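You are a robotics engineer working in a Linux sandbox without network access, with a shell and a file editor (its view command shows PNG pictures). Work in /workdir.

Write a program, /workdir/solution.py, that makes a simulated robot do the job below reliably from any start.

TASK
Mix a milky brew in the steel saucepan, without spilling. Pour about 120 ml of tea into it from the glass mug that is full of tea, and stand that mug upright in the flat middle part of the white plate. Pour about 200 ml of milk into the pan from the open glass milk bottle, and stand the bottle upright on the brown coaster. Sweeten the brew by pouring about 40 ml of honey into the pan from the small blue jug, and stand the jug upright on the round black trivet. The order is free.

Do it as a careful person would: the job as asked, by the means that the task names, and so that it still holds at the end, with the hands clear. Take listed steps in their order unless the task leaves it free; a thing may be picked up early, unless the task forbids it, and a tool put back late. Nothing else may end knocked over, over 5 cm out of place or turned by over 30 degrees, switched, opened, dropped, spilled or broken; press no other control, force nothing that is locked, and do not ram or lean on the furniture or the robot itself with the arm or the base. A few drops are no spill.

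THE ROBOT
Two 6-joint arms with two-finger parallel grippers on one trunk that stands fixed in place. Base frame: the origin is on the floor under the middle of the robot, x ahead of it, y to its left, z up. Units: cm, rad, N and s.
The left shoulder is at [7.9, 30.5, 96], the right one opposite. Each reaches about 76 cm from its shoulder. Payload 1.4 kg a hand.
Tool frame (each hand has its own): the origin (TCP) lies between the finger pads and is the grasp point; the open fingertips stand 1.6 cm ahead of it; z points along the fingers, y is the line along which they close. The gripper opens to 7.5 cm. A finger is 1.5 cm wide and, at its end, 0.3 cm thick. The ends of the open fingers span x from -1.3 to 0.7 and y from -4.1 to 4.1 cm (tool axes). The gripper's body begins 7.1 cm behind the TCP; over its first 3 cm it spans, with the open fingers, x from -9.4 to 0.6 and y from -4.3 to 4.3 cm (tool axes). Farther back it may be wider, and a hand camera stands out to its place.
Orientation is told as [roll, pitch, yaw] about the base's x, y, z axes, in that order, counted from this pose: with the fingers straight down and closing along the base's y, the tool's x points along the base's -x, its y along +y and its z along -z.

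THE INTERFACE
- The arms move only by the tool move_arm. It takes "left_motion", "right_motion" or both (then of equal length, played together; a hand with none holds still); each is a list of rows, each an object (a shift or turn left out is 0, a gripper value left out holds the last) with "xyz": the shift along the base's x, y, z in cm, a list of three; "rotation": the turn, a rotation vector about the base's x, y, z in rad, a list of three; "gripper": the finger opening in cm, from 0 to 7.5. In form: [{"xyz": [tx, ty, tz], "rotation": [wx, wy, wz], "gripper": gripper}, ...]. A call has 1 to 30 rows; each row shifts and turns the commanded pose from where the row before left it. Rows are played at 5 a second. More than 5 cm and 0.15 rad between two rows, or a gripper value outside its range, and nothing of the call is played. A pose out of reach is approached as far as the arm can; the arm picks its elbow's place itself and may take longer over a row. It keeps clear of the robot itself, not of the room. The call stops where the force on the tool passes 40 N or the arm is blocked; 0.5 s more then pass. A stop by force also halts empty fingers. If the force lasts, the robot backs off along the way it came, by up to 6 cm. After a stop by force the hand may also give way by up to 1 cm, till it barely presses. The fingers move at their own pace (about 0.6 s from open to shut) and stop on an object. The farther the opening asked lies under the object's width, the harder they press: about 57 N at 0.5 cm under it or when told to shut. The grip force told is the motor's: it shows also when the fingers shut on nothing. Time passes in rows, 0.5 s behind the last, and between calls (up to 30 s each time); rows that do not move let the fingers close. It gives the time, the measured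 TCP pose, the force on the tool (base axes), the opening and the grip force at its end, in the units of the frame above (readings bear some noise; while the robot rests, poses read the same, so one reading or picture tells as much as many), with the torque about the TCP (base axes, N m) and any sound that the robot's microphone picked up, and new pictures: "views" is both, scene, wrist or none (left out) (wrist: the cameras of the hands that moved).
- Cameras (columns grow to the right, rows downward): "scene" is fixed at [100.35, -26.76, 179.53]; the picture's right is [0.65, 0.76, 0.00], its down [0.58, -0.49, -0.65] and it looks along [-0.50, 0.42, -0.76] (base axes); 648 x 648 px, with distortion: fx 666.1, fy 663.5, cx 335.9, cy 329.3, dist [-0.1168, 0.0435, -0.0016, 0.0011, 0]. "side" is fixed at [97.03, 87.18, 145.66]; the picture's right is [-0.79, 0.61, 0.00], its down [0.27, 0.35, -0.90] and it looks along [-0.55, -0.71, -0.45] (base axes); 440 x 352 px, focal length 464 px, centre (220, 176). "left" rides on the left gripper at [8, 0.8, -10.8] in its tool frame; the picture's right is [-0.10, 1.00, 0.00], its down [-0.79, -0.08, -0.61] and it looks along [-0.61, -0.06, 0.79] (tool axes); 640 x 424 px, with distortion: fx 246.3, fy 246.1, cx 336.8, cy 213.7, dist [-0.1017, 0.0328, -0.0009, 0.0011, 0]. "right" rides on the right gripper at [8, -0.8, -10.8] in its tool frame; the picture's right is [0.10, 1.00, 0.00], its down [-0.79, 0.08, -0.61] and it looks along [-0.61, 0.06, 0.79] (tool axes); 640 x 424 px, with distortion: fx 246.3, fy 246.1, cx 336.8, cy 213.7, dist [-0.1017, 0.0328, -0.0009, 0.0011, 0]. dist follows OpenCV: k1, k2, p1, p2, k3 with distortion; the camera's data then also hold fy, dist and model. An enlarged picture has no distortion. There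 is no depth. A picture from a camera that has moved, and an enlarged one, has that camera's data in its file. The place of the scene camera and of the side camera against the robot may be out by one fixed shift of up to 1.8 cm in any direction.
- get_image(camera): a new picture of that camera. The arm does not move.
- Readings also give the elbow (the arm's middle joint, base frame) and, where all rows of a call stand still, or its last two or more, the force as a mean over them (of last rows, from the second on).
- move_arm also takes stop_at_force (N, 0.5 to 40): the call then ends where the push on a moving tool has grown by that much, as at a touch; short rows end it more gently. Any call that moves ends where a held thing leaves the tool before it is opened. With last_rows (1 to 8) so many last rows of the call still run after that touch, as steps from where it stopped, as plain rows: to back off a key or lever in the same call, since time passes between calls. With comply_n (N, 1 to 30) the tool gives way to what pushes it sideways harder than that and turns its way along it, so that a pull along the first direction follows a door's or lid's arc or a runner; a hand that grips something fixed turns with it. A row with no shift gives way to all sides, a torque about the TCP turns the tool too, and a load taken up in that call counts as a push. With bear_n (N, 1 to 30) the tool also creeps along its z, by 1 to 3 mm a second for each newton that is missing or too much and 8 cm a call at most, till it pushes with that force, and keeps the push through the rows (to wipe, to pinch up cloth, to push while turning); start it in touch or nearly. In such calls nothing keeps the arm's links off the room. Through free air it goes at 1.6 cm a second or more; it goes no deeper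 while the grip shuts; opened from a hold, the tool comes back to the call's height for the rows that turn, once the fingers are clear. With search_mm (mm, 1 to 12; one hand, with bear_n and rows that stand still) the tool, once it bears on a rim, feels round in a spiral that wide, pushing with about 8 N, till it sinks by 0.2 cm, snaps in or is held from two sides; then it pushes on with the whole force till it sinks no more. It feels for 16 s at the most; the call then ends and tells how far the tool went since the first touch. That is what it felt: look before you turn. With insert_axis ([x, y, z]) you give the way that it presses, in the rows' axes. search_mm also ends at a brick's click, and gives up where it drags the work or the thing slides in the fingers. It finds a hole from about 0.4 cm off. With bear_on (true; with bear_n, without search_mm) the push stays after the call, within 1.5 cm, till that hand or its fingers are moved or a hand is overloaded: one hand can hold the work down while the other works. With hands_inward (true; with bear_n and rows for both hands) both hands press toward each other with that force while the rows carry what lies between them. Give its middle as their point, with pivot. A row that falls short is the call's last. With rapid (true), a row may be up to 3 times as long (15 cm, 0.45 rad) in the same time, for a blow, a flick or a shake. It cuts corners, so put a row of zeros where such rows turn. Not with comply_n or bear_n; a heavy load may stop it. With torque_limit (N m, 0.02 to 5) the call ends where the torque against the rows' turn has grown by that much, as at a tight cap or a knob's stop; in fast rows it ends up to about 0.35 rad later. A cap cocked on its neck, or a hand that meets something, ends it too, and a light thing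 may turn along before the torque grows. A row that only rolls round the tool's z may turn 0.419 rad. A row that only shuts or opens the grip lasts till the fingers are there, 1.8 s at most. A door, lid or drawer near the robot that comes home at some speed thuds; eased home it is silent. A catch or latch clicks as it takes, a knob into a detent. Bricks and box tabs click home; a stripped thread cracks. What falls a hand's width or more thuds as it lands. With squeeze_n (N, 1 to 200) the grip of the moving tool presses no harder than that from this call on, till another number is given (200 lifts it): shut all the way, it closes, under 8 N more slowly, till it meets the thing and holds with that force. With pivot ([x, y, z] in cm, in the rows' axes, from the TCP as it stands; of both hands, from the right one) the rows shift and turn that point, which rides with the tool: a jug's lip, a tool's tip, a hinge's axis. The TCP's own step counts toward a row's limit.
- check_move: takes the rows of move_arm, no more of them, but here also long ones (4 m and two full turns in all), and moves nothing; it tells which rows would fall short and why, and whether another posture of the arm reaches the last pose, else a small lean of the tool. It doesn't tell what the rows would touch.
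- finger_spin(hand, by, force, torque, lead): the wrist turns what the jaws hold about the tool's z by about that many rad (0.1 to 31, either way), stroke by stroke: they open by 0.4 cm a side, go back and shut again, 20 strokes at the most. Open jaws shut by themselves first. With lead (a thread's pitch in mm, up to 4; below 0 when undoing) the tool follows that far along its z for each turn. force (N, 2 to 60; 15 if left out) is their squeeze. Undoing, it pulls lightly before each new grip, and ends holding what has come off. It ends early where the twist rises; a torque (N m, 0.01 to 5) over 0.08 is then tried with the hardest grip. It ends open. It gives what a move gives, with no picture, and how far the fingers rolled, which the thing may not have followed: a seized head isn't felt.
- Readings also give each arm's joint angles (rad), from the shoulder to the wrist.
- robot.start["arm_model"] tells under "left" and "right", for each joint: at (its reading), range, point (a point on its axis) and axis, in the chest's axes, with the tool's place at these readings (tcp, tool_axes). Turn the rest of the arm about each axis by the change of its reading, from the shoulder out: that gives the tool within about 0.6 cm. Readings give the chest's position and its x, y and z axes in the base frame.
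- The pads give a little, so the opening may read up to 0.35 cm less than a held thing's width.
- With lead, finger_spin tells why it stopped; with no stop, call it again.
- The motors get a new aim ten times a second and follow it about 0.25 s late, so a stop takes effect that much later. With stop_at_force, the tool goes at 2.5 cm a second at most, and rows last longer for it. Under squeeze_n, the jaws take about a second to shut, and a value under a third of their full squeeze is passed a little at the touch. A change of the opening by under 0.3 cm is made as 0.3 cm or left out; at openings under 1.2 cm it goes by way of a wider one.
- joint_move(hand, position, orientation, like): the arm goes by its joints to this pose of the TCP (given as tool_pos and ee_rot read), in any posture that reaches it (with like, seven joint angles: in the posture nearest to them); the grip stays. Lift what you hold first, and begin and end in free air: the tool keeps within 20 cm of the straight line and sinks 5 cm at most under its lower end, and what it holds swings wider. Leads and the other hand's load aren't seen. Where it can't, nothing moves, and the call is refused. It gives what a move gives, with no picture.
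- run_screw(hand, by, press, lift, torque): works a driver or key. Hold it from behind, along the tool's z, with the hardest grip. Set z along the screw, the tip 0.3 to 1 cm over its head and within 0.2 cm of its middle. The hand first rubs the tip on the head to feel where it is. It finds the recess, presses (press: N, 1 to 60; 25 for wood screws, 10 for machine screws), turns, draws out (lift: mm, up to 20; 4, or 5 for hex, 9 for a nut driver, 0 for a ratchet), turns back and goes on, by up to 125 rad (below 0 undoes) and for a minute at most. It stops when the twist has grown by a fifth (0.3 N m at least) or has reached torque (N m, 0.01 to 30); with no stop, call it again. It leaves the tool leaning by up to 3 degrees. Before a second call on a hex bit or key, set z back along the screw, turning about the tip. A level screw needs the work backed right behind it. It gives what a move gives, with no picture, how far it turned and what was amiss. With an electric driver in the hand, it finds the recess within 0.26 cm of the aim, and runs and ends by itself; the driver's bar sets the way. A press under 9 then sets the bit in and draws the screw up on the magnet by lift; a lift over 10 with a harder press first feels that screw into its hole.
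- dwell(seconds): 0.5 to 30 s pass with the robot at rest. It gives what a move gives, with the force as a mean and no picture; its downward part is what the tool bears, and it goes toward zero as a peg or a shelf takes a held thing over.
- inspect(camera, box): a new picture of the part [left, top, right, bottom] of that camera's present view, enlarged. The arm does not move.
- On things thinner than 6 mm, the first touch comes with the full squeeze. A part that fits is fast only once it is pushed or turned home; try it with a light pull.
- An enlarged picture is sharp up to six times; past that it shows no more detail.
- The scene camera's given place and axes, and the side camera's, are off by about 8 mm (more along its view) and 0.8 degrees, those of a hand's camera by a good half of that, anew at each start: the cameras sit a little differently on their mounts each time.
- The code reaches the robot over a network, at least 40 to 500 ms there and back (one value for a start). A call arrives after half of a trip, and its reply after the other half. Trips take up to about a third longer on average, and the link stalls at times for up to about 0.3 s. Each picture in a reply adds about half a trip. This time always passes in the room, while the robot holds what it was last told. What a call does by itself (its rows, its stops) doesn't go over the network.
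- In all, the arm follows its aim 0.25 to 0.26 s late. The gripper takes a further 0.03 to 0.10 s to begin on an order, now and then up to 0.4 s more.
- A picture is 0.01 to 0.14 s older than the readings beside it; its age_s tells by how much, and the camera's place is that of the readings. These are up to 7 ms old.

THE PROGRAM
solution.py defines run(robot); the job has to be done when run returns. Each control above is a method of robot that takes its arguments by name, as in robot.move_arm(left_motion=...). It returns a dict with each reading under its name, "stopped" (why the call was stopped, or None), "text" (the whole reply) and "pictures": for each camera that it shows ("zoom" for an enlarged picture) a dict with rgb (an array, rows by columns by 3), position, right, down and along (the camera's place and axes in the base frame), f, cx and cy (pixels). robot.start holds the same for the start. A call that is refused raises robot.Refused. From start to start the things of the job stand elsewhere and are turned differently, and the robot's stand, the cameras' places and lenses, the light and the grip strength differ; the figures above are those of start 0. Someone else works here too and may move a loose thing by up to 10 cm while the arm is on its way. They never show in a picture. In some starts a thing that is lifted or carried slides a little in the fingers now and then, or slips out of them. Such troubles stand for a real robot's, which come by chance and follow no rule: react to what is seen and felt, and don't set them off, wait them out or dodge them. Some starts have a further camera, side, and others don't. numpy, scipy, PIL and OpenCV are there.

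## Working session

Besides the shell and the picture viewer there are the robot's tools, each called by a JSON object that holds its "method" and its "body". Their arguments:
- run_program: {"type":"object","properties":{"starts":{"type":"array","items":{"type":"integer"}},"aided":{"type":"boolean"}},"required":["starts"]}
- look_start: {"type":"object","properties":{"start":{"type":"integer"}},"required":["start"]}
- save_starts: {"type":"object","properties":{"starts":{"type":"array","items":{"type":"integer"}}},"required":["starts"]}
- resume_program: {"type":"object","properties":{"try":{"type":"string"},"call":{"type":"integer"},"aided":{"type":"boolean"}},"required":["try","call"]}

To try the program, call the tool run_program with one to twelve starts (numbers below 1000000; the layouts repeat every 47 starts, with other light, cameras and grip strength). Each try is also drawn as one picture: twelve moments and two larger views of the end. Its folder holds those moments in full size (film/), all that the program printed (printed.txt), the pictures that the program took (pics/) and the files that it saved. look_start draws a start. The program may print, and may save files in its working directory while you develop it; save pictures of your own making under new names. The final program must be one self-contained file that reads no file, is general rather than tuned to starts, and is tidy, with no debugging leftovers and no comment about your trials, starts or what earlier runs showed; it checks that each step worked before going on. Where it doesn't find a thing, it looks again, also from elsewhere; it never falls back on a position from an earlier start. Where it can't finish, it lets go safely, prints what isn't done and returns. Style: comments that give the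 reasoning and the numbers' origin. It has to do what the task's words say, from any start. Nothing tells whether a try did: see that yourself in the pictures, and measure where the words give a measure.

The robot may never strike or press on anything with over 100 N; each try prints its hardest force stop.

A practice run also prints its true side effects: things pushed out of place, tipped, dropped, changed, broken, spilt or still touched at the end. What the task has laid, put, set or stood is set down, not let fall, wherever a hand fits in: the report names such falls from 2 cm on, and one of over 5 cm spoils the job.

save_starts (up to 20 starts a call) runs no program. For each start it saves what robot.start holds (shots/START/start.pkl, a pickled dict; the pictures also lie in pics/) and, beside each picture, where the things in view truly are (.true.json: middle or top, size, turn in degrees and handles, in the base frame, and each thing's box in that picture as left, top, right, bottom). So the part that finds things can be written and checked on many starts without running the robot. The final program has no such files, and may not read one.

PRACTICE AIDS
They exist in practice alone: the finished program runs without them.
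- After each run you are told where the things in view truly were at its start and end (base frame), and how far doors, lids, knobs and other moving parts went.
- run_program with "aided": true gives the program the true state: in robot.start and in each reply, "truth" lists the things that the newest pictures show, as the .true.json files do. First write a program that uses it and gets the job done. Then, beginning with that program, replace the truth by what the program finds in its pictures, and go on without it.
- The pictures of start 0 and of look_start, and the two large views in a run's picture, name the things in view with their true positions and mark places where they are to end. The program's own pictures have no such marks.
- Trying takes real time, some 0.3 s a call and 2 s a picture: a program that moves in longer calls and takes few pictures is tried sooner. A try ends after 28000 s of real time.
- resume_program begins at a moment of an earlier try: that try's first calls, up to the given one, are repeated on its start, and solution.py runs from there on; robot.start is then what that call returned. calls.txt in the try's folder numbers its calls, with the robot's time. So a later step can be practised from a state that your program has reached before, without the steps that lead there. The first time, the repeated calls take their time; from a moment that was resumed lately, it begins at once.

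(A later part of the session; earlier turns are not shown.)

{"method": "run_program", "body": {"starts": [1,8,12,14,15,16,20,21,22,23,24,27], "aided": true}}

```text
start 1: the program ran to its end; ended at 281 s after 171 calls; force stops 0; side effects: spilled 115 ml or g; tea glass is still touched; something was spilt; picture: runs/029_start1/film.png
truly, at the start (base frame, cm): glass mug middle [51.1, -14.1, 96.1], turned -135.0 degrees; steel saucepan middle [57.0, -4.0, 96.2], turned -90.0 degrees; white plate top [46.7, -38.1, 90.8], turned -100.0 degrees; glass milk bottle middle [51.9, 38.1, 99.4], turned -1.0 degrees; coaster top [40.3, 28.5, 90.6], turned -175.0 degrees; milk jug middle [38.4, -11.1, 95.0], turned -98.0 degrees; trivet top [77.1, -11.6, 91.8], turned 87.0 degrees; coaster middle [40.3, 28.5, 90.3], turned -175.0 degrees; white plate middle [46.7, -38.1, 91.0], turned -100.0 degrees; teaspoon middle [45.0, -60.0, 90.7], turned 0.0 degrees; tea strainer middle [66.5, -45.0, 92.4], turned 82.0 degrees; top drawer unit drawer middle [59.1, 5.0, 77.9], slid to 0.0 (shut 0.0, open 47.5); tea cupboard drawer middle [59.2, -57.5, 77.9], slid to 0.0 (shut 0.0, open 47.5); cooktop plus key middle [67.8, 47.6, 95.8], slid to -0.0 (shut 0.0, open 0.2); cooktop minus key middle [67.8, 52.7, 95.8], slid to -0.0 (shut 0.0, open 0.2)
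truly, at the end (base frame, cm): glass mug middle [39.7, 4.9, 108.3], turned -143.0 degrees; steel saucepan middle [57.1, -4.0, 96.2], turned -89.0 degrees; white plate top [46.7, -38.1, 90.8], turned -100.0 degrees; glass milk bottle middle [40.3, 28.1, 100.0], turned -57.0 degrees; coaster top [41.1, 28.4, 90.6], turned -175.0 degrees; milk jug middle [38.4, -11.1, 95.0], turned -98.0 degrees; trivet top [77.1, -11.6, 91.8], turned 87.0 degrees; coaster middle [41.1, 28.4, 90.3], turned -175.0 degrees; top drawer unit drawer middle [59.1, 5.0, 77.9], slid to 0.0 (shut 0.0, open 47.5); trivet middle [77.1, -11.6, 90.9], turned 87.0 degrees
truly, parts that move: top drawer unit drawer slides from 0 (shut) to 475 (open) mm: 0 at the start, 0 to 0 on the way, 0 at the end; tea cupboard drawer slides from 0 (shut) to 475 (open) mm: 0 at the start, 0 to 0 on the way, 0 at the end; cooktop plus key slides from 0 (shut) to 2 (open) mm: -0 at the start, -0 to -0 on the way, -0 at the end; cooktop minus key slides from 0 (shut) to 2 (open) mm: -0 at the start, -0 to -0 on the way, -0 at the end; cooktop power key slides from 0 (shut) to 2 (open) mm: -0 at the start, -0 to -0 on the way, -0 at the end; second drawer unit drawer slides from 0 (shut) to 475 (open) mm: 0 at the start, 0 to 0 on the way, 0 at the end
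bottle 264 -> 212 bias -1.5; mug 201 -> 111 bias 3.7; CAL mug
t 280 calls 171

start 8: the program ran to its end; ended at 410 s after 243 calls; force stops 0; side effects: tea glass is still touched; picture: runs/029_start8/film.png
truly, at the start (base frame, cm): glass mug middle [51.1, -24.1, 96.1], turned -135.0 degrees; steel saucepan middle [57.0, -14.0, 96.2], turned -90.0 degrees; white plate top [49.0, -41.0, 90.8], turned -90.0 degrees; glass milk bottle middle [40.3, 14.3, 99.4], turned 174.0 degrees; coaster top [46.1, 27.3, 90.6], turned -68.0 degrees; milk jug middle [38.9, -9.5, 95.0], turned 70.0 degrees; trivet top [70.0, -28.0, 91.8], turned -90.0 degrees; coaster middle [46.1, 27.3, 90.3], turned -68.0 degrees; white plate middle [49.0, -41.0, 91.0], turned -90.0 degrees; cooktop plus key middle [67.8, 37.6, 95.8], slid to -0.0 (shut 0.0, open 0.2); trivet middle [70.0, -28.0, 90.9], turned -90.0 degrees; top drawer unit drawer middle [59.1, -5.0, 77.9], slid to 0.0 (shut 0.0, open 47.5); cooktop minus key middle [67.8, 42.7, 95.8], slid to -0.0 (shut 0.0, open 0.2); pan cupboard drawer middle [59.2, 57.5, 77.9], slid to 0.0 (shut 0.0, open 47.5); tea strainer middle [66.5, -55.0, 92.4], turned 82.0 degrees; teaspoon middle [45.0, -70.0, 90.7], turned 0.0 degrees
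truly, at the end (base frame, cm): glass mug middle [47.6, -37.5, 107.9], turned 151.0 degrees; steel saucepan middle [57.3, -14.1, 96.2], turned -89.0 degrees; white plate top [49.0, -41.0, 90.8], turned -90.0 degrees; glass milk bottle middle [46.0, 27.0, 100.0], turned -159.0 degrees; coaster top [46.6, 27.4, 90.6], turned -68.0 degrees; milk jug middle [38.9, -9.5, 95.0], turned 70.0 degrees; trivet top [70.0, -28.0, 91.8], turned -90.0 degrees; white plate middle [49.0, -41.0, 91.0], turned -90.0 degrees; tea strainer middle [66.5, -55.0, 92.4], turned 82.0 degrees; trivet middle [70.0, -28.0, 90.9], turned -90.0 degrees; gold jar lid middle [82.0, -39.5, 99.2], turned -102.0 degrees; honey jar middle [82.0, -39.5, 94.8], turned -102.0 degrees; teaspoon middle [45.0, -70.0, 90.7], turned 0.0 degrees; glass mug middle [79.8, -55.0, 96.1], turned -125.0 degrees; coaster middle [46.6, 27.4, 90.3], turned -68.0 degrees
truly, parts that move: cooktop plus key slides from 0 (shut) to 2 (open) mm: -0 at the start, -0 to -0 on the way, -0 at the end; top drawer unit drawer slides from 0 (shut) to 475 (open) mm: 0 at the start, 0 to 0 on the way, 0 at the end; cooktop minus key slides from 0 (shut) to 2 (open) mm: -0 at the start, -0 to -0 on the way, -0 at the end; pan cupboard drawer slides from 0 (shut) to 475 (open) mm: 0 at the start, 0 to 0 on the way, 0 at the end; second drawer unit drawer slides from 0 (shut) to 475 (open) mm: 0 at the start, 0 to 0 on the way, 0 at the end; cooktop power key slides from 0 (shut) to 2 (open) mm: -0 at the start, -0 to -0 on the way, -0 at the end
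bottle 316 -> 234 bias 3.5; mug 186 -> 114 bias 1.4; CAL mug
t 409 calls 243

start 12: the program ran to its end; ended at 334 s after 165 calls; force stops 0; side effects: tea glass is still touched; picture: runs/029_start12/film.png
truly, at the start (base frame, cm): glass mug middle [56.1, 5.9, 96.1], turned -135.0 degrees; steel saucepan middle [62.0, 16.0, 96.2], turned -90.0 degrees; white plate top [54.0, -11.0, 90.8], turned -90.0 degrees; glass milk bottle middle [63.0, 46.7, 99.4], turned 179.0 degrees; coaster top [51.7, 49.6, 90.6], turned 19.0 degrees; milk jug middle [43.2, 19.7, 95.0], turned -90.0 degrees; trivet top [75.0, 2.0, 91.8], turned -90.0 degrees; teaspoon middle [50.0, -40.0, 90.7], turned 0.0 degrees; coaster middle [51.7, 49.6, 90.3], turned 19.0 degrees; white plate middle [54.0, -11.0, 91.0], turned -90.0 degrees; top drawer unit drawer middle [64.1, 25.0, 77.9], slid to 0.0 (shut 0.0, open 47.5); tea cupboard drawer middle [64.2, -37.5, 77.9], slid to 0.0 (shut 0.0, open 47.5); tea strainer middle [71.5, -25.0, 92.4], turned 82.0 degrees; second drawer unit drawer middle [64.1, 25.0, 63.5], slid to 0.0 (shut 0.0, open 47.5)
truly, at the end (base frame, cm): glass mug middle [54.1, -11.3, 108.5], turned -115.0 degrees; steel saucepan middle [62.2, 16.0, 96.2], turned -89.0 degrees; white plate top [54.0, -11.0, 90.8], turned -90.0 degrees; glass milk bottle middle [50.9, 49.7, 100.0], turned -167.0 degrees; coaster top [52.2, 49.7, 90.6], turned 19.0 degrees; milk jug middle [43.2, 19.7, 95.0], turned -90.0 degrees; trivet top [75.0, 2.0, 91.8], turned -90.0 degrees; white plate middle [54.0, -11.0, 91.0], turned -90.0 degrees; tea strainer middle [71.5, -25.0, 92.4], turned 82.0 degrees; trivet middle [75.0, 2.0, 90.9], turned -90.0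 degrees; teaspoon middle [50.0, -40.0, 90.7], turned 0.0 degrees; gold jar lid middle [87.0, -9.5, 99.2], turned -102.0 degrees; honey jar middle [87.0, -9.5, 94.8], turned -102.0 degrees; glass mug middle [84.8, -25.0, 96.1], turned -125.0 degrees; coaster middle [52.2, 49.7, 90.3], turned 19.0 degrees
truly, parts that move: top drawer unit drawer slides from 0 (shut) to 475 (open) mm: 0 at the start, 0 to 0 on the way, 0 at the end; tea cupboard drawer slides from 0 (shut) to 475 (open) mm: 0 at the start, 0 to 0 on the way, 0 at the end; second drawer unit drawer slides from 0 (shut) to 475 (open) mm: 0 at the start, 0 to 0 on the way, 0 at the end; cooktop plus key slides from 0 (shut) to 2 (open) mm: -0 at the start, -0 to -0 on the way, -0 at the end; cooktop minus key slides from 0 (shut) to 2 (open) mm: -0 at the start, -0 to -0 on the way, -0 at the end; cooktop power key slides from 0 (shut) to 2 (open) mm: -0 at the start, -0 to -0 on the way, -0 at the end
bottle 317 -> 186 bias 0.7; mug 204 -> 112 bias 4.0; CAL mug
t 333 calls 165

start 14: the program ran to its end; ended at 238 s after 167 calls; force stops 0; side effects: spilled 40 ml or g; milk jug is still touched; something was spilt; picture: runs/029_start14/film.png
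truly, at the start (base frame, cm): glass mug middle [56.1, 0.9, 96.1], turned -135.0 degrees; steel saucepan middle [62.0, 11.0, 96.2], turned -90.0 degrees; white plate top [54.2, -22.8, 90.8], turned -91.0 degrees; glass milk bottle middle [59.8, 48.2, 99.4], turned -50.0 degrees; coaster top [44.4, 43.6, 90.6], turned -81.0 degrees; milk jug middle [43.7, 19.4, 95.0], turned -76.0 degrees; trivet top [75.0, -3.0, 91.8], turned -90.0 degrees; coaster middle [44.4, 43.6, 90.3], turned -81.0 degrees; white plate middle [54.2, -22.8, 91.0], turned -91.0 degrees; teaspoon middle [50.0, -45.0, 90.7], turned 0.0 degrees; top drawer unit drawer middle [64.1, 20.0, 77.9], slid to 0.0 (shut 0.0, open 47.5); tea cupboard drawer middle [64.2, -42.5, 77.9], slid to 0.0 (shut 0.0, open 47.5); tea strainer middle [71.5, -30.0, 92.4], turned 82.0 degrees; second drawer unit drawer middle [64.1, 20.0, 63.5], slid to 0.0 (shut 0.0, open 47.5)
truly, at the end (base frame, cm): glass mug middle [56.1, 0.9, 96.1], turned -135.0 degrees; steel saucepan middle [62.0, 11.0, 96.2], turned -90.0 degrees; white plate top [54.2, -22.8, 90.8], turned -91.0 degrees; glass milk bottle middle [45.2, 43.0, 100.0], turned -24.0 degrees; coaster top [44.8, 43.7, 90.6], turned -81.0 degrees; milk jug middle [50.2, 19.2, 107.9], turned -22.0 degrees; trivet top [75.0, -3.0, 91.8], turned -90.0 degrees; coaster middle [44.8, 43.7, 90.3], turned -81.0 degrees; trivet middle [75.0, -3.0, 90.9], turned -90.0 degrees; teaspoon middle [50.0, -45.0, 90.7], turned 0.0 degrees
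truly, parts that move: top drawer unit drawer slides from 0 (shut) to 475 (open) mm: 0 at the start, 0 to 0 on the way, 0 at the end; tea cupboard drawer slides from 0 (shut) to 475 (open) mm: 0 at the start, 0 to 0 on the way, 0 at the end; second drawer unit drawer slides from 0 (shut) to 475 (open) mm: 0 at the start, 0 to 0 on the way, 0 at the end; cooktop plus key slides from 0 (shut) to 2 (open) mm: -0 at the start, -0 to -0 on the way, -0 at the end; cooktop minus key slides from 0 (shut) to 2 (open) mm: -0 at the start, -0 to -0 on the way, -0 at the end; cooktop power key slides from 0 (shut) to 2 (open) mm: -0 at the start, -0 to -0 on the way, -0 at the end; pan cupboard drawer slides from 0 (shut) to 475 (open) mm: 0 at the start, 0 to 0 on the way, 0 at the end
bottle 340 -> 207 bias 3.6; jug top 85.6; CAL jug
t 238 calls 167

start 15: the program ran to its end; ended at 415 s after 292 calls; force stops 0; side effects: spilled 30 ml or g; milk jug is still touched; something was spilt; picture: runs/029_start15/film.png
truly, at the start (base frame, cm): glass mug middle [51.1, 5.9, 96.1], turned -135.0 degrees; steel saucepan middle [57.0, 16.0, 96.2], turned -90.0 degrees; white plate top [48.5, -19.4, 90.8], turned -170.0 degrees; glass milk bottle middle [55.4, 48.2, 99.4], turned -153.0 degrees; coaster top [41.8, 58.0, 90.6], turned -170.0 degrees; milk jug middle [41.4, 15.3, 95.0], turned -110.0 degrees; trivet top [70.0, 2.0, 91.8], turned -90.0 degrees; teaspoon middle [45.0, -40.0, 90.7], turned 0.0 degrees; white plate middle [48.5, -19.4, 91.0], turned -170.0 degrees; coaster middle [41.8, 58.0, 90.3], turned -170.0 degrees; top drawer unit drawer middle [59.1, 25.0, 77.9], slid to 0.0 (shut 0.0, open 47.5); tea cupboard drawer middle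 [59.2, -37.5, 77.9], slid to 0.0 (shut 0.0, open 47.5); tea strainer middle [66.5, -25.0, 92.4], turned 82.0 degrees; second drawer unit drawer middle [59.1, 25.0, 63.5], slid to 0.0 (shut 0.0, open 47.5); ginger slice middle [69.8, -49.2, 91.7], turned -90.0 degrees; ginger slice middle [68.2, -53.7, 91.7], turned -43.0 degrees
truly, at the end (base frame, cm): glass mug middle [51.1, 5.9, 96.1], turned -135.0 degrees; steel saucepan middle [57.0, 16.0, 96.2], turned -90.0 degrees; white plate top [48.5, -19.4, 90.8], turned -170.0 degrees; glass milk bottle middle [40.8, 57.5, 100.0], turned 174.0 degrees; coaster top [42.2, 58.2, 90.6], turned -170.0 degrees; milk jug middle [44.6, 24.9, 107.6], turned -8.0 degrees; trivet top [70.0, 2.0, 91.8], turned -90.0 degrees; top drawer unit drawer middle [59.1, 25.0, 77.9], slid to 0.0 (shut 0.0, open 47.5); coaster middle [42.2, 58.2, 90.3], turned -170.0 degrees; teaspoon middle [45.0, -40.0, 90.7], turned 0.0 degrees; trivet middle [70.0, 2.0, 90.9], turned -90.0 degrees
truly, parts that move: top drawer unit drawer slides from 0 (shut) to 475 (open) mm: 0 at the start, 0 to 0 on the way, 0 at the end; tea cupboard drawer slides from 0 (shut) to 475 (open) mm: 0 at the start, 0 to 0 on the way, 0 at the end; second drawer unit drawer slides from 0 (shut) to 475 (open) mm: 0 at the start, 0 to 0 on the way, 0 at the end; cooktop plus key slides from 0 (shut) to 2 (open) mm: -0 at the start, -0 to -0 on the way, -0 at the end; cooktop minus key slides from 0 (shut) to 2 (open) mm: -0 at the start, -0 to -0 on the way, -0 at the end; cooktop power key slides from 0 (shut) to 2 (open) mm: -0 at the start, -0 to -0 on the way, -0 at the end; pan cupboard drawer slides from 0 (shut) to 475 (open) mm: 0 at the start, 0 to 0 on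 the way, 0 at the end
Trouble: the bottle slipped out of the left hand
bottle 315 -> 192 bias 0.3; jug top 84.0; CAL jug
t 415 calls 292

start 16: the program ran to its end; ended at 267 s after 180 calls; force stops 0; side effects: spilled 116 ml or g; tea glass is still touched; something was spilt; picture: runs/029_start16/film.png
truly, at the start (base frame, cm): glass mug middle [51.1, 0.9, 96.1], turned -135.0 degrees; steel saucepan middle [57.0, 11.0, 96.2], turned -90.0 degrees; white plate top [45.7, -24.9, 90.8], turned 66.0 degrees; glass milk bottle middle [57.0, 41.5, 99.4], turned 99.0 degrees; coaster top [41.8, 52.0, 90.6], turned 76.0 degrees; milk jug middle [41.4, 10.3, 95.0], turned -110.0 degrees; trivet top [70.0, -3.0, 91.8], turned -90.0 degrees; white plate middle [45.7, -24.9, 91.0], turned 66.0 degrees; coaster middle [41.8, 52.0, 90.3], turned 76.0 degrees; teaspoon middle [45.0, -45.0, 90.7], turned 0.0 degrees; top drawer unit drawer middle [59.1, 20.0, 77.9], slid to 0.0 (shut 0.0, open 47.5); tea cupboard drawer middle [59.2, -42.5, 77.9], slid to 0.0 (shut 0.0, open 47.5); tea strainer middle [66.5, -30.0, 92.4], turned 82.0 degrees; second drawer unit drawer middle [59.1, 20.0, 63.5], slid to 0.0 (shut 0.0, open 47.5)
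truly, at the end (base frame, cm): glass mug middle [48.3, -16.2, 108.2], turned -120.0 degrees; steel saucepan middle [57.3, 10.9, 96.2], turned -89.0 degrees; white plate top [45.7, -24.9, 90.8], turned 66.0 degrees; glass milk bottle middle [42.1, 51.8, 100.0], turned 172.0 degrees; coaster top [42.1, 52.3, 90.6], turned 75.0 degrees; milk jug middle [41.4, 10.3, 95.0], turned -110.0 degrees; trivet top [70.0, -3.0, 91.8], turned -90.0 degrees; white plate middle [45.7, -24.9, 91.0], turned 66.0 degrees; tea strainer middle [66.5, -30.0, 92.4], turned 82.0 degrees; trivet middle [70.0, -3.0, 90.9], turned -90.0 degrees; coaster middle [42.1, 52.3, 90.3], turned 75.0 degrees; teaspoon middle [45.0, -45.0, 90.7], turned 0.0 degrees; gold jar lid middle [82.0, -14.5, 99.2], turned -102.0 degrees; honey jar middle [82.0, -14.5, 94.8], turned -102.0 degrees; glass mug middle [79.8, -30.0, 96.1], turned -125.0 degrees
truly, parts that move: top drawer unit drawer slides from 0 (shut) to 475 (open) mm: 0 at the start, 0 to 0 on the way, 0 at the end; tea cupboard drawer slides from 0 (shut) to 475 (open) mm: 0 at the start, 0 to 0 on the way, 0 at the end; second drawer unit drawer slides from 0 (shut) to 475 (open) mm: 0 at the start, 0 to 0 on the way, 0 at the end; cooktop plus key slides from 0 (shut) to 2 (open) mm: -0 at the start, -0 to -0 on the way, -0 at the end; cooktop minus key slides from 0 (shut) to 2 (open) mm: -0 at the start, -0 to -0 on the way, -0 at the end; cooktop power key slides from 0 (shut) to 2 (open) mm: -0 at the start, -0 to -0 on the way, -0 at the end; pan cupboard drawer slides from 0 (shut) to 475 (open) mm: 0 at the start, 0 to 0 on the way, 0 at the end
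bottle 312 -> 218 bias 0.8; mug 201 -> 114 bias 3.5; CAL mug
t 266 calls 180

start 20: the program ran to its end; ended at 595 s after 329 calls; force stops 0; side effects: spilled 39 ml or g; milk jug is still touched; something was spilt; picture: runs/029_start20/film.png
truly, at the start (base frame, cm): glass mug middle [51.1, -4.1, 96.1], turned -135.0 degrees; steel saucepan middle [57.0, 6.0, 96.2], turned -90.0 degrees; white plate top [44.8, -28.4, 90.8], turned -166.0 degrees; glass milk bottle middle [46.5, 47.1, 99.4], turned -1.0 degrees; coaster top [40.7, 24.5, 90.6], turned 4.0 degrees; milk jug middle [41.4, 5.3, 95.0], turned -110.0 degrees; trivet top [70.0, -8.0, 91.8], turned -90.0 degrees; coaster middle [40.7, 24.5, 90.3], turned 4.0 degrees; white plate middle [44.8, -28.4, 91.0], turned -166.0 degrees; teaspoon middle [45.0, -50.0, 90.7], turned 0.0 degrees; tea cupboard drawer middle [59.2, -47.5, 77.9], slid to 0.0 (shut 0.0, open 47.5); top drawer unit drawer middle [59.1, 15.0, 77.9], slid to 0.0 (shut 0.0, open 47.5); tea strainer middle [66.5, -35.0, 92.4], turned 82.0 degrees; second drawer unit drawer middle [59.1, 15.0, 63.5], slid to 0.0 (shut 0.0, open 47.5)
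truly, at the end (base frame, cm): glass mug middle [51.1, -4.1, 96.1], turned -135.0 degrees; steel saucepan middle [57.0, 6.0, 96.2], turned -90.0 degrees; white plate top [44.8, -28.4, 90.8], turned -166.0 degrees; glass milk bottle middle [39.4, 24.3, 100.0], turned 26.0 degrees; coaster top [41.4, 24.5, 90.6], turned 4.0 degrees; milk jug middle [51.9, 36.1, 108.1], turned 13.0 degrees; trivet top [70.0, -8.0, 91.8], turned -90.0 degrees; coaster middle [41.4, 24.5, 90.3], turned 4.0 degrees; cooktop plus key middle [67.8, 57.6, 95.8], slid to -0.0 (shut 0.0, open 0.2); cooktop minus key middle [67.8, 62.7, 95.8], slid to -0.0 (shut 0.0, open 0.2); teaspoon middle [45.0, -50.0, 90.7], turned 0.0 degrees; wooden spoon middle [78.0, 46.5, 90.8], turned 2.0 degrees; white plate middle [44.8, -28.4, 91.0], turned -166.0 degrees
truly, parts that move: tea cupboard drawer slides from 0 (shut) to 475 (open) mm: 0 at the start, 0 to 0 on the way, 0 at the end; top drawer unit drawer slides from 0 (shut) to 475 (open) mm: 0 at the start, 0 to 0 on the way, 0 at the end; second drawer unit drawer slides from 0 (shut) to 475 (open) mm: 0 at the start, 0 to 0 on the way, 0 at the end; cooktop plus key slides from 0 (shut) to 2 (open) mm: -0 at the start, -0 to -0 on the way, -0 at the end; cooktop minus key slides from 0 (shut) to 2 (open) mm: -0 at the start, -0 to -0 on the way, -0 at the end; cooktop power key slides from 0 (shut) to 2 (open) mm: -0 at the start, -0 to -0 on the way, -0 at the end
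bottle 279 -> 199 bias -0.3; Trouble: the left arm finds no clear way
Trouble: the left arm finds no clear way
Trouble: the left arm finds no clear way
jug top 85.5; CAL jug
t 595 calls 329

start 21: the program ran to its end; ended at 297 s after 181 calls; force stops 0; side effects: spilled 81 ml or g; tea glass is still touched; something was spilt; picture: runs/029_start21/film.png
truly, at the start (base frame, cm): glass mug middle [51.1, 5.9, 96.1], turned -135.0 degrees; steel saucepan middle [57.0, 16.0, 96.2], turned -90.0 degrees; white plate top [48.6, -15.1, 90.8], turned -88.0 degrees; glass milk bottle middle [67.5, 42.3, 99.4], turned -23.0 degrees; coaster top [45.1, 56.3, 90.6], turned -141.0 degrees; milk jug middle [38.9, 23.4, 95.0], turned -83.0 degrees; trivet top [70.0, 2.0, 91.8], turned -90.0 degrees; teaspoon middle [45.0, -40.0, 90.7], turned 0.0 degrees; white plate middle [48.6, -15.1, 91.0], turned -88.0 degrees; coaster middle [45.1, 56.3, 90.3], turned -141.0 degrees; tea cupboard drawer middle [59.2, -37.5, 77.9], slid to 0.0 (shut 0.0, open 47.5); top drawer unit drawer middle [59.1, 25.0, 77.9], slid to 0.0 (shut 0.0, open 47.5); tea strainer middle [66.5, -25.0, 92.4], turned 82.0 degrees; second drawer unit drawer middle [59.1, 25.0, 63.5], slid to 0.0 (shut 0.0, open 47.5); ginger slice middle [68.2, -53.7, 91.7], turned -43.0 degrees
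truly, at the end (base frame, cm): glass mug middle [49.1, -11.3, 108.6], turned -118.0 degrees; steel saucepan middle [57.3, 15.9, 96.2], turned -88.0 degrees; white plate top [48.6, -15.1, 90.8], turned -88.0 degrees; glass milk bottle middle [46.1, 56.7, 100.0], turned 11.0 degrees; coaster top [45.3, 56.5, 90.6], turned -142.0 degrees; milk jug middle [38.9, 23.4, 95.0], turned -83.0 degrees; trivet top [70.0, 2.0, 91.8], turned -90.0 degrees; white plate middle [48.6, -15.1, 91.0], turned -88.0 degrees; tea strainer middle [66.5, -25.0, 92.4], turned 82.0 degrees; trivet middle [70.0, 2.0, 90.9], turned -90.0 degrees; gold jar lid middle [82.0, -9.5, 99.2], turned -102.0 degrees; teaspoon middle [45.0, -40.0, 90.7], turned 0.0 degrees; coaster middle [45.3, 56.5, 90.3], turned -142.0 degrees; honey jar middle [82.0, -9.5, 94.8], turned -102.0 degrees; glass mug middle [79.8, -25.0, 96.1], turned -125.0 degrees
truly, parts that move: tea cupboard drawer slides from 0 (shut) to 475 (open) mm: 0 at the start, 0 to 0 on the way, 0 at the end; top drawer unit drawer slides from 0 (shut) to 475 (open) mm: 0 at the start, 0 to 0 on the way, 0 at the end; second drawer unit drawer slides from 0 (shut) to 475 (open) mm: 0 at the start, 0 to 0 on the way, 0 at the end; cooktop plus key slides from 0 (shut) to 2 (open) mm: -0 at the start, -0 to -0 on the way, -0 at the end; cooktop minus key slides from 0 (shut) to 2 (open) mm: -0 at the start, -0 to -0 on the way, -0 at the end; cooktop power key slides from 0 (shut) to 2 (open) mm: -0 at the start, -0 to -0 on the way, -0 at the end
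bottle 357 -> 215 bias 0.4; mug 200 -> 114 bias 3.9; CAL mug
t 297 calls 181

start 22: the program ran to its end; ended at 326 s after 217 calls; force stops 0; side effects: spilled 42 ml or g; milk jug is still touched; something was spilt; picture: runs/029_start22/film.png
truly, at the start (base frame, cm): glass mug middle [51.1, 5.9, 96.1], turned -135.0 degrees; steel saucepan middle [57.0, 16.0, 96.2], turned -90.0 degrees; white plate top [49.0, -11.0, 90.8], turned -90.0 degrees; glass milk bottle middle [53.1, 55.1, 99.4], turned -5.0 degrees; coaster top [41.0, 50.5, 90.6], turned 125.0 degrees; milk jug middle [41.4, 15.3, 95.0], turned -110.0 degrees; trivet top [70.0, 2.0, 91.8], turned -90.0 degrees; teaspoon middle [45.0, -40.0, 90.7], turned 0.0 degrees; coaster middle [41.0, 50.5, 90.3], turned 125.0 degrees; white plate middle [49.0, -11.0, 91.0], turned -90.0 degrees; top drawer unit drawer middle [59.1, 25.0, 77.9], slid to 0.0 (shut 0.0, open 47.5); tea cupboard drawer middle [59.2, -37.5, 77.9], slid to 0.0 (shut 0.0, open 47.5); tea strainer middle [66.5, -25.0, 92.4], turned 82.0 degrees; second drawer unit drawer middle [59.1, 25.0, 63.5], slid to 0.0 (shut 0.0, open 47.5); ginger slice middle [69.8, -49.2, 91.7], turned -90.0 degrees; ginger slice middle [68.2, -53.7, 91.7], turned -43.0 degrees
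truly, at the end (base frame, cm): glass mug middle [51.1, 5.9, 96.1], turned -135.0 degrees; steel saucepan middle [57.0, 16.0, 96.2], turned -90.0 degrees; white plate top [49.0, -11.0, 90.8], turned -90.0 degrees; glass milk bottle middle [39.8, 51.3, 100.0], turned 12.0 degrees; coaster top [41.3, 50.6, 90.6], turned 124.0 degrees; milk jug middle [46.1, 24.0, 108.6], turned -14.0 degrees; trivet top [70.0, 2.0, 91.8], turned -90.0 degrees; coaster middle [41.3, 50.6, 90.3], turned 124.0 degrees; teaspoon middle [45.0, -40.0, 90.7], turned 0.0 degrees; trivet middle [70.0, 2.0, 90.9], turned -90.0 degrees; white plate middle [49.0, -11.0, 91.0], turned -90.0 degrees
truly, parts that move: top drawer unit drawer slides from 0 (shut) to 475 (open) mm: 0 at the start, 0 to 0 on the way, 0 at the end; tea cupboard drawer slides from 0 (shut) to 475 (open) mm: 0 at the start, 0 to 0 on the way, 0 at the end; second drawer unit drawer slides from 0 (shut) to 475 (open) mm: 0 at the start, 0 to 0 on the way, 0 at the end; cooktop plus key slides from 0 (shut) to 2 (open) mm: -0 at the start, -0 to -0 on the way, -0 at the end; cooktop minus key slides from 0 (shut) to 2 (open) mm: -0 at the start, -0 to -0 on the way, -0 at the end; cooktop power key slides from 0 (shut) to 2 (open) mm: -0 at the start, -0 to -0 on the way, -0 at the end
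bottle 322 -> 214 bias 0.5; jug top 84.9; CAL jug
t 326 calls 217

start 23: the program ran to its end; ended at 340 s after 260 calls; force stops 0; side effects: spilled 44 ml or g; milk jug is still touched; something was spilt; picture: runs/029_start23/film.png
truly, at the start (base frame, cm): glass mug middle [51.1, -14.1, 96.1], turned -135.0 degrees; steel saucepan middle [57.0, -4.0, 96.2], turned -90.0 degrees; white plate top [49.0, -31.0, 90.8], turned -90.0 degrees; glass milk bottle middle [54.2, 26.9, 99.4], turned -137.0 degrees; coaster top [39.3, 35.6, 90.6], turned -178.0 degrees; milk jug middle [41.4, -4.7, 95.0], turned -110.0 degrees; trivet top [70.0, -18.0, 91.8], turned -90.0 degrees; coaster middle [39.3, 35.6, 90.3], turned -178.0 degrees; white plate middle [49.0, -31.0, 91.0], turned -90.0 degrees; teaspoon middle [45.0, -60.0, 90.7], turned 0.0 degrees; top drawer unit drawer middle [59.1, 5.0, 77.9], slid to 0.0 (shut 0.0, open 47.5); tea strainer middle [66.5, -45.0, 92.4], turned 82.0 degrees; trivet middle [70.0, -18.0, 90.9], turned -90.0 degrees; tea cupboard drawer middle [59.2, -57.5, 77.9], slid to 0.0 (shut 0.0, open 47.5); second drawer unit drawer middle [59.1, 5.0, 63.5], slid to 0.0 (shut 0.0, open 47.5); cooktop plus key middle [67.8, 47.6, 95.8], slid to -0.0 (shut 0.0, open 0.2)
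truly, at the end (base frame, cm): glass mug middle [51.1, -14.1, 96.1], turned -135.0 degrees; steel saucepan middle [57.0, -4.0, 96.2], turned -90.0 degrees; white plate top [49.0, -31.0, 90.8], turned -90.0 degrees; glass milk bottle middle [39.7, 35.5, 100.0], turned 172.0 degrees; coaster top [39.7, 35.7, 90.6], turned -178.0 degrees; milk jug middle [50.8, 24.4, 108.0], turned -13.0 degrees; trivet top [70.0, -18.0, 91.8], turned -90.0 degrees; coaster middle [39.7, 35.7, 90.3], turned -178.0 degrees; cooktop plus key middle [67.8, 47.6, 95.8], slid to -0.0 (shut 0.0, open 0.2); cooktop minus key middle [67.8, 52.7, 95.8], slid to -0.0 (shut 0.0, open 0.2); teaspoon middle [45.0, -60.0, 90.7], turned 0.0 degrees; wooden spoon middle [78.0, 36.5, 90.8], turned 2.0 degrees; top drawer unit drawer middle [59.1, 5.0, 77.9], slid to 0.0 (shut 0.0, open 47.5); white plate middle [49.0, -31.0, 91.0], turned -90.0 degrees
truly, parts that move: top drawer unit drawer slides from 0 (shut) to 475 (open) mm: 0 at the start, 0 to 0 on the way, 0 at the end; tea cupboard drawer slides from 0 (shut) to 475 (open) mm: 0 at the start, 0 to 0 on the way, 0 at the end; second drawer unit drawer slides from 0 (shut) to 475 (open) mm: 0 at the start, 0 to 0 on the way, 0 at the end; cooktop plus key slides from 0 (shut) to 2 (open) mm: -0 at the start, -0 to -0 on the way, -0 at the end; cooktop minus key slides from 0 (shut) to 2 (open) mm: -0 at the start, -0 to -0 on the way, -0 at the end; cooktop power key slides from 0 (shut) to 2 (open) mm: -0 at the start, -0 to -0 on the way, -0 at the end; pan cupboard drawer slides from 0 (shut) to 475 (open) mm: 0 at the start, 0 to 0 on the way, 0 at the end
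bottle 332 -> 201 bias 3.2; jug top 85.4; CAL jug
t 340 calls 260

start 24: the program ran to its end; ended at 175 s after 119 calls; force stops 0; side effects: spilled 332 ml or g; milk is still touched; something was spilt; picture: runs/029_start24/film.png
truly, at the start (base frame, cm): glass mug middle [51.1, 0.9, 96.1], turned -135.0 degrees; steel saucepan middle [57.0, 11.0, 96.2], turned -90.0 degrees; white plate top [44.9, -24.4, 90.8], turned 119.0 degrees; glass milk bottle middle [55.7, 38.5, 99.4], turned 114.0 degrees; coaster top [43.2, 45.5, 90.6], turned -13.0 degrees; milk jug middle [39.3, 20.9, 95.0], turned 92.0 degrees; trivet top [70.0, -3.0, 91.8], turned -90.0 degrees; white plate middle [44.9, -24.4, 91.0], turned 119.0 degrees; coaster middle [43.2, 45.5, 90.3], turned -13.0 degrees; teaspoon middle [45.0, -45.0, 90.7], turned 0.0 degrees; tea cupboard drawer middle [59.2, -42.5, 77.9], slid to 0.0 (shut 0.0, open 47.5); top drawer unit drawer middle [59.1, 20.0, 77.9], slid to 0.0 (shut 0.0, open 47.5); tea strainer middle [66.5, -30.0, 92.4], turned 82.0 degrees; second drawer unit drawer middle [59.1, 20.0, 63.5], slid to 0.0 (shut 0.0, open 47.5)
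truly, at the end (base frame, cm): glass mug middle [51.1, 0.9, 96.1], turned -135.0 degrees; steel saucepan middle [57.0, 11.0, 96.2], turned -90.0 degrees; white plate top [44.9, -24.4, 90.8], turned 119.0 degrees; glass milk bottle middle [46.4, 39.6, 112.6], turned -176.0 degrees; coaster top [43.2, 45.5, 90.6], turned -13.0 degrees; milk jug middle [39.3, 20.9, 95.0], turned 92.0 degrees; trivet top [70.0, -3.0, 91.8], turned -90.0 degrees; coaster middle [43.2, 45.5, 90.3], turned -13.0 degrees; cooktop plus key middle [67.8, 62.6, 95.8], slid to -0.0 (shut 0.0, open 0.2); teaspoon middle [45.0, -45.0, 90.7], turned 0.0 degrees; top drawer unit drawer middle [59.1, 20.0, 77.9], slid to 0.0 (shut 0.0, open 47.5); wooden spoon middle [78.0, 51.5, 90.8], turned 2.0 degrees; white plate middle [44.9, -24.4, 91.0], turned 119.0 degrees
truly, parts that move: tea cupboard drawer slides from 0 (shut) to 475 (open) mm: 0 at the start, 0 to 0 on the way, 0 at the end; top drawer unit drawer slides from 0 (shut) to 475 (open) mm: 0 at the start, 0 to 0 on the way, 0 at the end; second drawer unit drawer slides from 0 (shut) to 475 (open) mm: 0 at the start, 0 to 0 on the way, 0 at the end; cooktop plus key slides from 0 (shut) to 2 (open) mm: -0 at the start, -0 to -0 on the way, -0 at the end; cooktop minus key slides from 0 (shut) to 2 (open) mm: -0 at the start, -0 to -0 on the way, -0 at the end; cooktop power key slides from 0 (shut) to 2 (open) mm: -0 at the start, -0 to -0 on the way, -0 at the end
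bottle 311 -> 193 bias 9.2; CAL bottle
t 174 calls 119

start 27: the program ran to its end; ended at 180 s after 103 calls; force stops 0; side effects: spilled 194 ml or g; milk is still touched; something was spilt; picture: runs/029_start27/film.png
truly, at the start (base frame, cm): glass mug middle [51.1, 5.9, 96.1], turned -135.0 degrees; steel saucepan middle [57.0, 16.0, 96.2], turned -90.0 degrees; white plate top [49.0, -11.0, 90.8], turned -90.0 degrees; glass milk bottle middle [56.6, 57.9, 99.4], turned 28.0 degrees; coaster top [41.0, 54.6, 90.6], turned -71.0 degrees; milk jug middle [38.9, 28.9, 95.0], turned 100.0 degrees; trivet top [70.0, 2.0, 91.8], turned -90.0 degrees; teaspoon middle [45.0, -40.0, 90.7], turned 0.0 degrees; coaster middle [41.0, 54.6, 90.3], turned -71.0 degrees; white plate middle [49.0, -11.0, 91.0], turned -90.0 degrees; tea cupboard drawer middle [59.2, -37.5, 77.9], slid to 0.0 (shut 0.0, open 47.5); tea strainer middle [66.5, -25.0, 92.4], turned 82.0 degrees; ginger slice middle [69.8, -49.2, 91.7], turned -90.0 degrees; ginger slice middle [68.2, -53.7, 91.7], turned -43.0 degrees
truly, at the end (base frame, cm): glass mug middle [51.1, 5.9, 96.1], turned -135.0 degrees; steel saucepan middle [57.0, 16.0, 96.2], turned -90.0 degrees; white plate top [49.0, -11.0, 90.8], turned -90.0 degrees; glass milk bottle middle [47.2, 44.3, 112.6], turned 9.0 degrees; coaster top [41.0, 54.6, 90.6], turned -71.0 degrees; milk jug middle [38.9, 28.9, 95.0], turned 100.0 degrees; trivet top [70.0, 2.0, 91.8], turned -90.0 degrees; coaster middle [41.0, 54.6, 90.3], turned -71.0 degrees; cooktop plus key middle [67.8, 67.6, 95.8], slid to -0.0 (shut 0.0, open 0.2); cooktop minus key middle [67.8, 72.7, 95.8], slid to -0.0 (shut 0.0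, open 0.2); teaspoon middle [45.0, -40.0, 90.7], turned 0.0 degrees; wooden spoon middle [78.0, 56.5, 90.8], turned 2.0 degrees
truly, parts that move: tea cupboard drawer slides from 0 (shut) to 475 (open) mm: 0 at the start, 0 to 0 on the way, 0 at the end; cooktop plus key slides from 0 (shut) to 2 (open) mm: -0 at the start, -0 to -0 on the way, -0 at the end; cooktop minus key slides from 0 (shut) to 2 (open) mm: -0 at the start, -0 to -0 on the way, -0 at the end; top drawer unit drawer slides from 0 (shut) to 475 (open) mm: 0 at the start, 0 to 0 on the way, 0 at the end; cooktop power key slides from 0 (shut) to 2 (open) mm: -0 at the start, -0 to -0 on the way, -0 at the end
bottle 338 -> 202 bias 3.4; CAL bottle
t 180 calls 103
```

```bash
cd /workdir/dev; export OMP_NUM_THREADS=1 OPENBLAS_NUM_THREADS=1; for s in 1 8 12 14 15 16 20 21 22 23 24 27; do echo -n "$s: "; grep -v '^   #' ../runs/029_start$s/out.txt | grep -E "^(shut|top|gauge|hold|confirm) bottle" | awk '{if($1=="hold")printf "h%s ",$3; else if($1=="gauge") printf "| G%s>%s %s %s ",$3,$4,$5,$6; else if($1=="top") printf "T%s ",$3; else if ($1=="shut") printf "S%s ",$3}'; echo; done; python3 show.py 029_start24,029_start1,029_start20,029_start21 "gauge bottle" 4 480
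```

```text
1: S6.97 h0.0 h0.0 h0.0 h0.0 h-0.36 | G355>264 [0.7 0.53] T91.1 h-0.36 | G154>53 [0.75 0.58] h-0.36 h-0.39 
8: S7.11 h-0.09 h-0.09 h-0.09 h-0.12 h-0.12 | G355>316 [0.81 0.49] T88.2 h-0.06 | G206>221 [0.57 0.72] T94.0 h-0.09 | G119>82 [0.6 0.61] h-0.09 h0.51 S7.11 h-0.03 h-0.03 h0.0 h-0.03 
12: S6.99 h-0.03 h-0.06 h-0.09 h-0.09 h-0.06 | G355>317 [0.72 0.53] T88.1 h-0.03 | G207>131 [0.74 0.46] h-0.03 h-0.06 
14: S6.99 h-0.03 h-0.06 h-0.09 h-0.21 h-0.24 | G355>340 [0.67 0.58] T86.8 h-0.15 | G230>215 [0.7 0.42] T90.9 h0.42 | G143>133 [0.7 0.45] h0.48 h0.69 
15: S7.01 h-0.0 h-0.0 h-0.0 S6.96 h-0.12 h-0.06 h-0.06 h0.57 h0.54 | G355>315 [0.7 0.52] T88.2 h0.54 | G205>124 [0.76 0.51] h0.54 h0.57 
16: S7.17 h-0.15 h-0.12 h-0.12 h-0.15 h-0.15 | G355>312 [0.54 0.5 T88.4 h-0.12 | G202>149 [0.68 0.41] T90.5 h-0.12 | G113>94 [0.57 0.49] h-0.12 h-0.12 
20: S7.0 h-0.03 h-0.03 h-0.03 h-0.03 h-0.03 | G355>279 [0.62 0.47] T90.3 h-0.03 | G169>80 [0.74 0.47] h-0.03 h0.0 
21: S6.98 h-0.21 h-0.06 h-0.06 h-0.09 h-0.12 | G355>357 [0.54 0.65] T85.9 h-0.09 | G247>181 [0.78 0.52] T87.2 h-0.09 | G158>143 [0.77 0.5 h-0.09 h-0.15 
22: S7.13 h0.09 h0.09 h0.09 h0.09 h0.09 | G355>322 [0.49 0.51] T87.9 h0.18 | G212>148 [0.78 0.46] T89.3 h0.18 | G123>108 [0.78 0.39] h0.18 h0.18 
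23: S6.95 h-0.03 h-0.03 h-0.03 h-0.03 h-0.03 | G355>332 [0.66 0.51] T87.3 h-0.03 | G222>192 [0.75 0.38] T90.6 h-0.03 | G134>131 [0.78 0.47] h-0.03 h-0.06 
24: S7.08 h-0.06 h-0.06 h-0.06 h-0.06 h-0.09 | G355>311 [0.78 0.51] T88.5 h-0.06 | G201>177 [0.49 0.72] T92.1 h-0.06 | G113>141 [0.48 0.56] T93.8 h-0.09 | G112>140 [0.5 0.57] T97.4 h-0.06 | G112>118 [0.5 0.54] 
27: S7.0 h-0.12 h-0.12 h-0.12 h-0.09 h-0.09 | G355>338 [0.62 0.73] T87.0 h-0.09 | G228>204 [0.62 0.61] T90.6 h-0.09 | G140>135 [0.7 0.57] 
```

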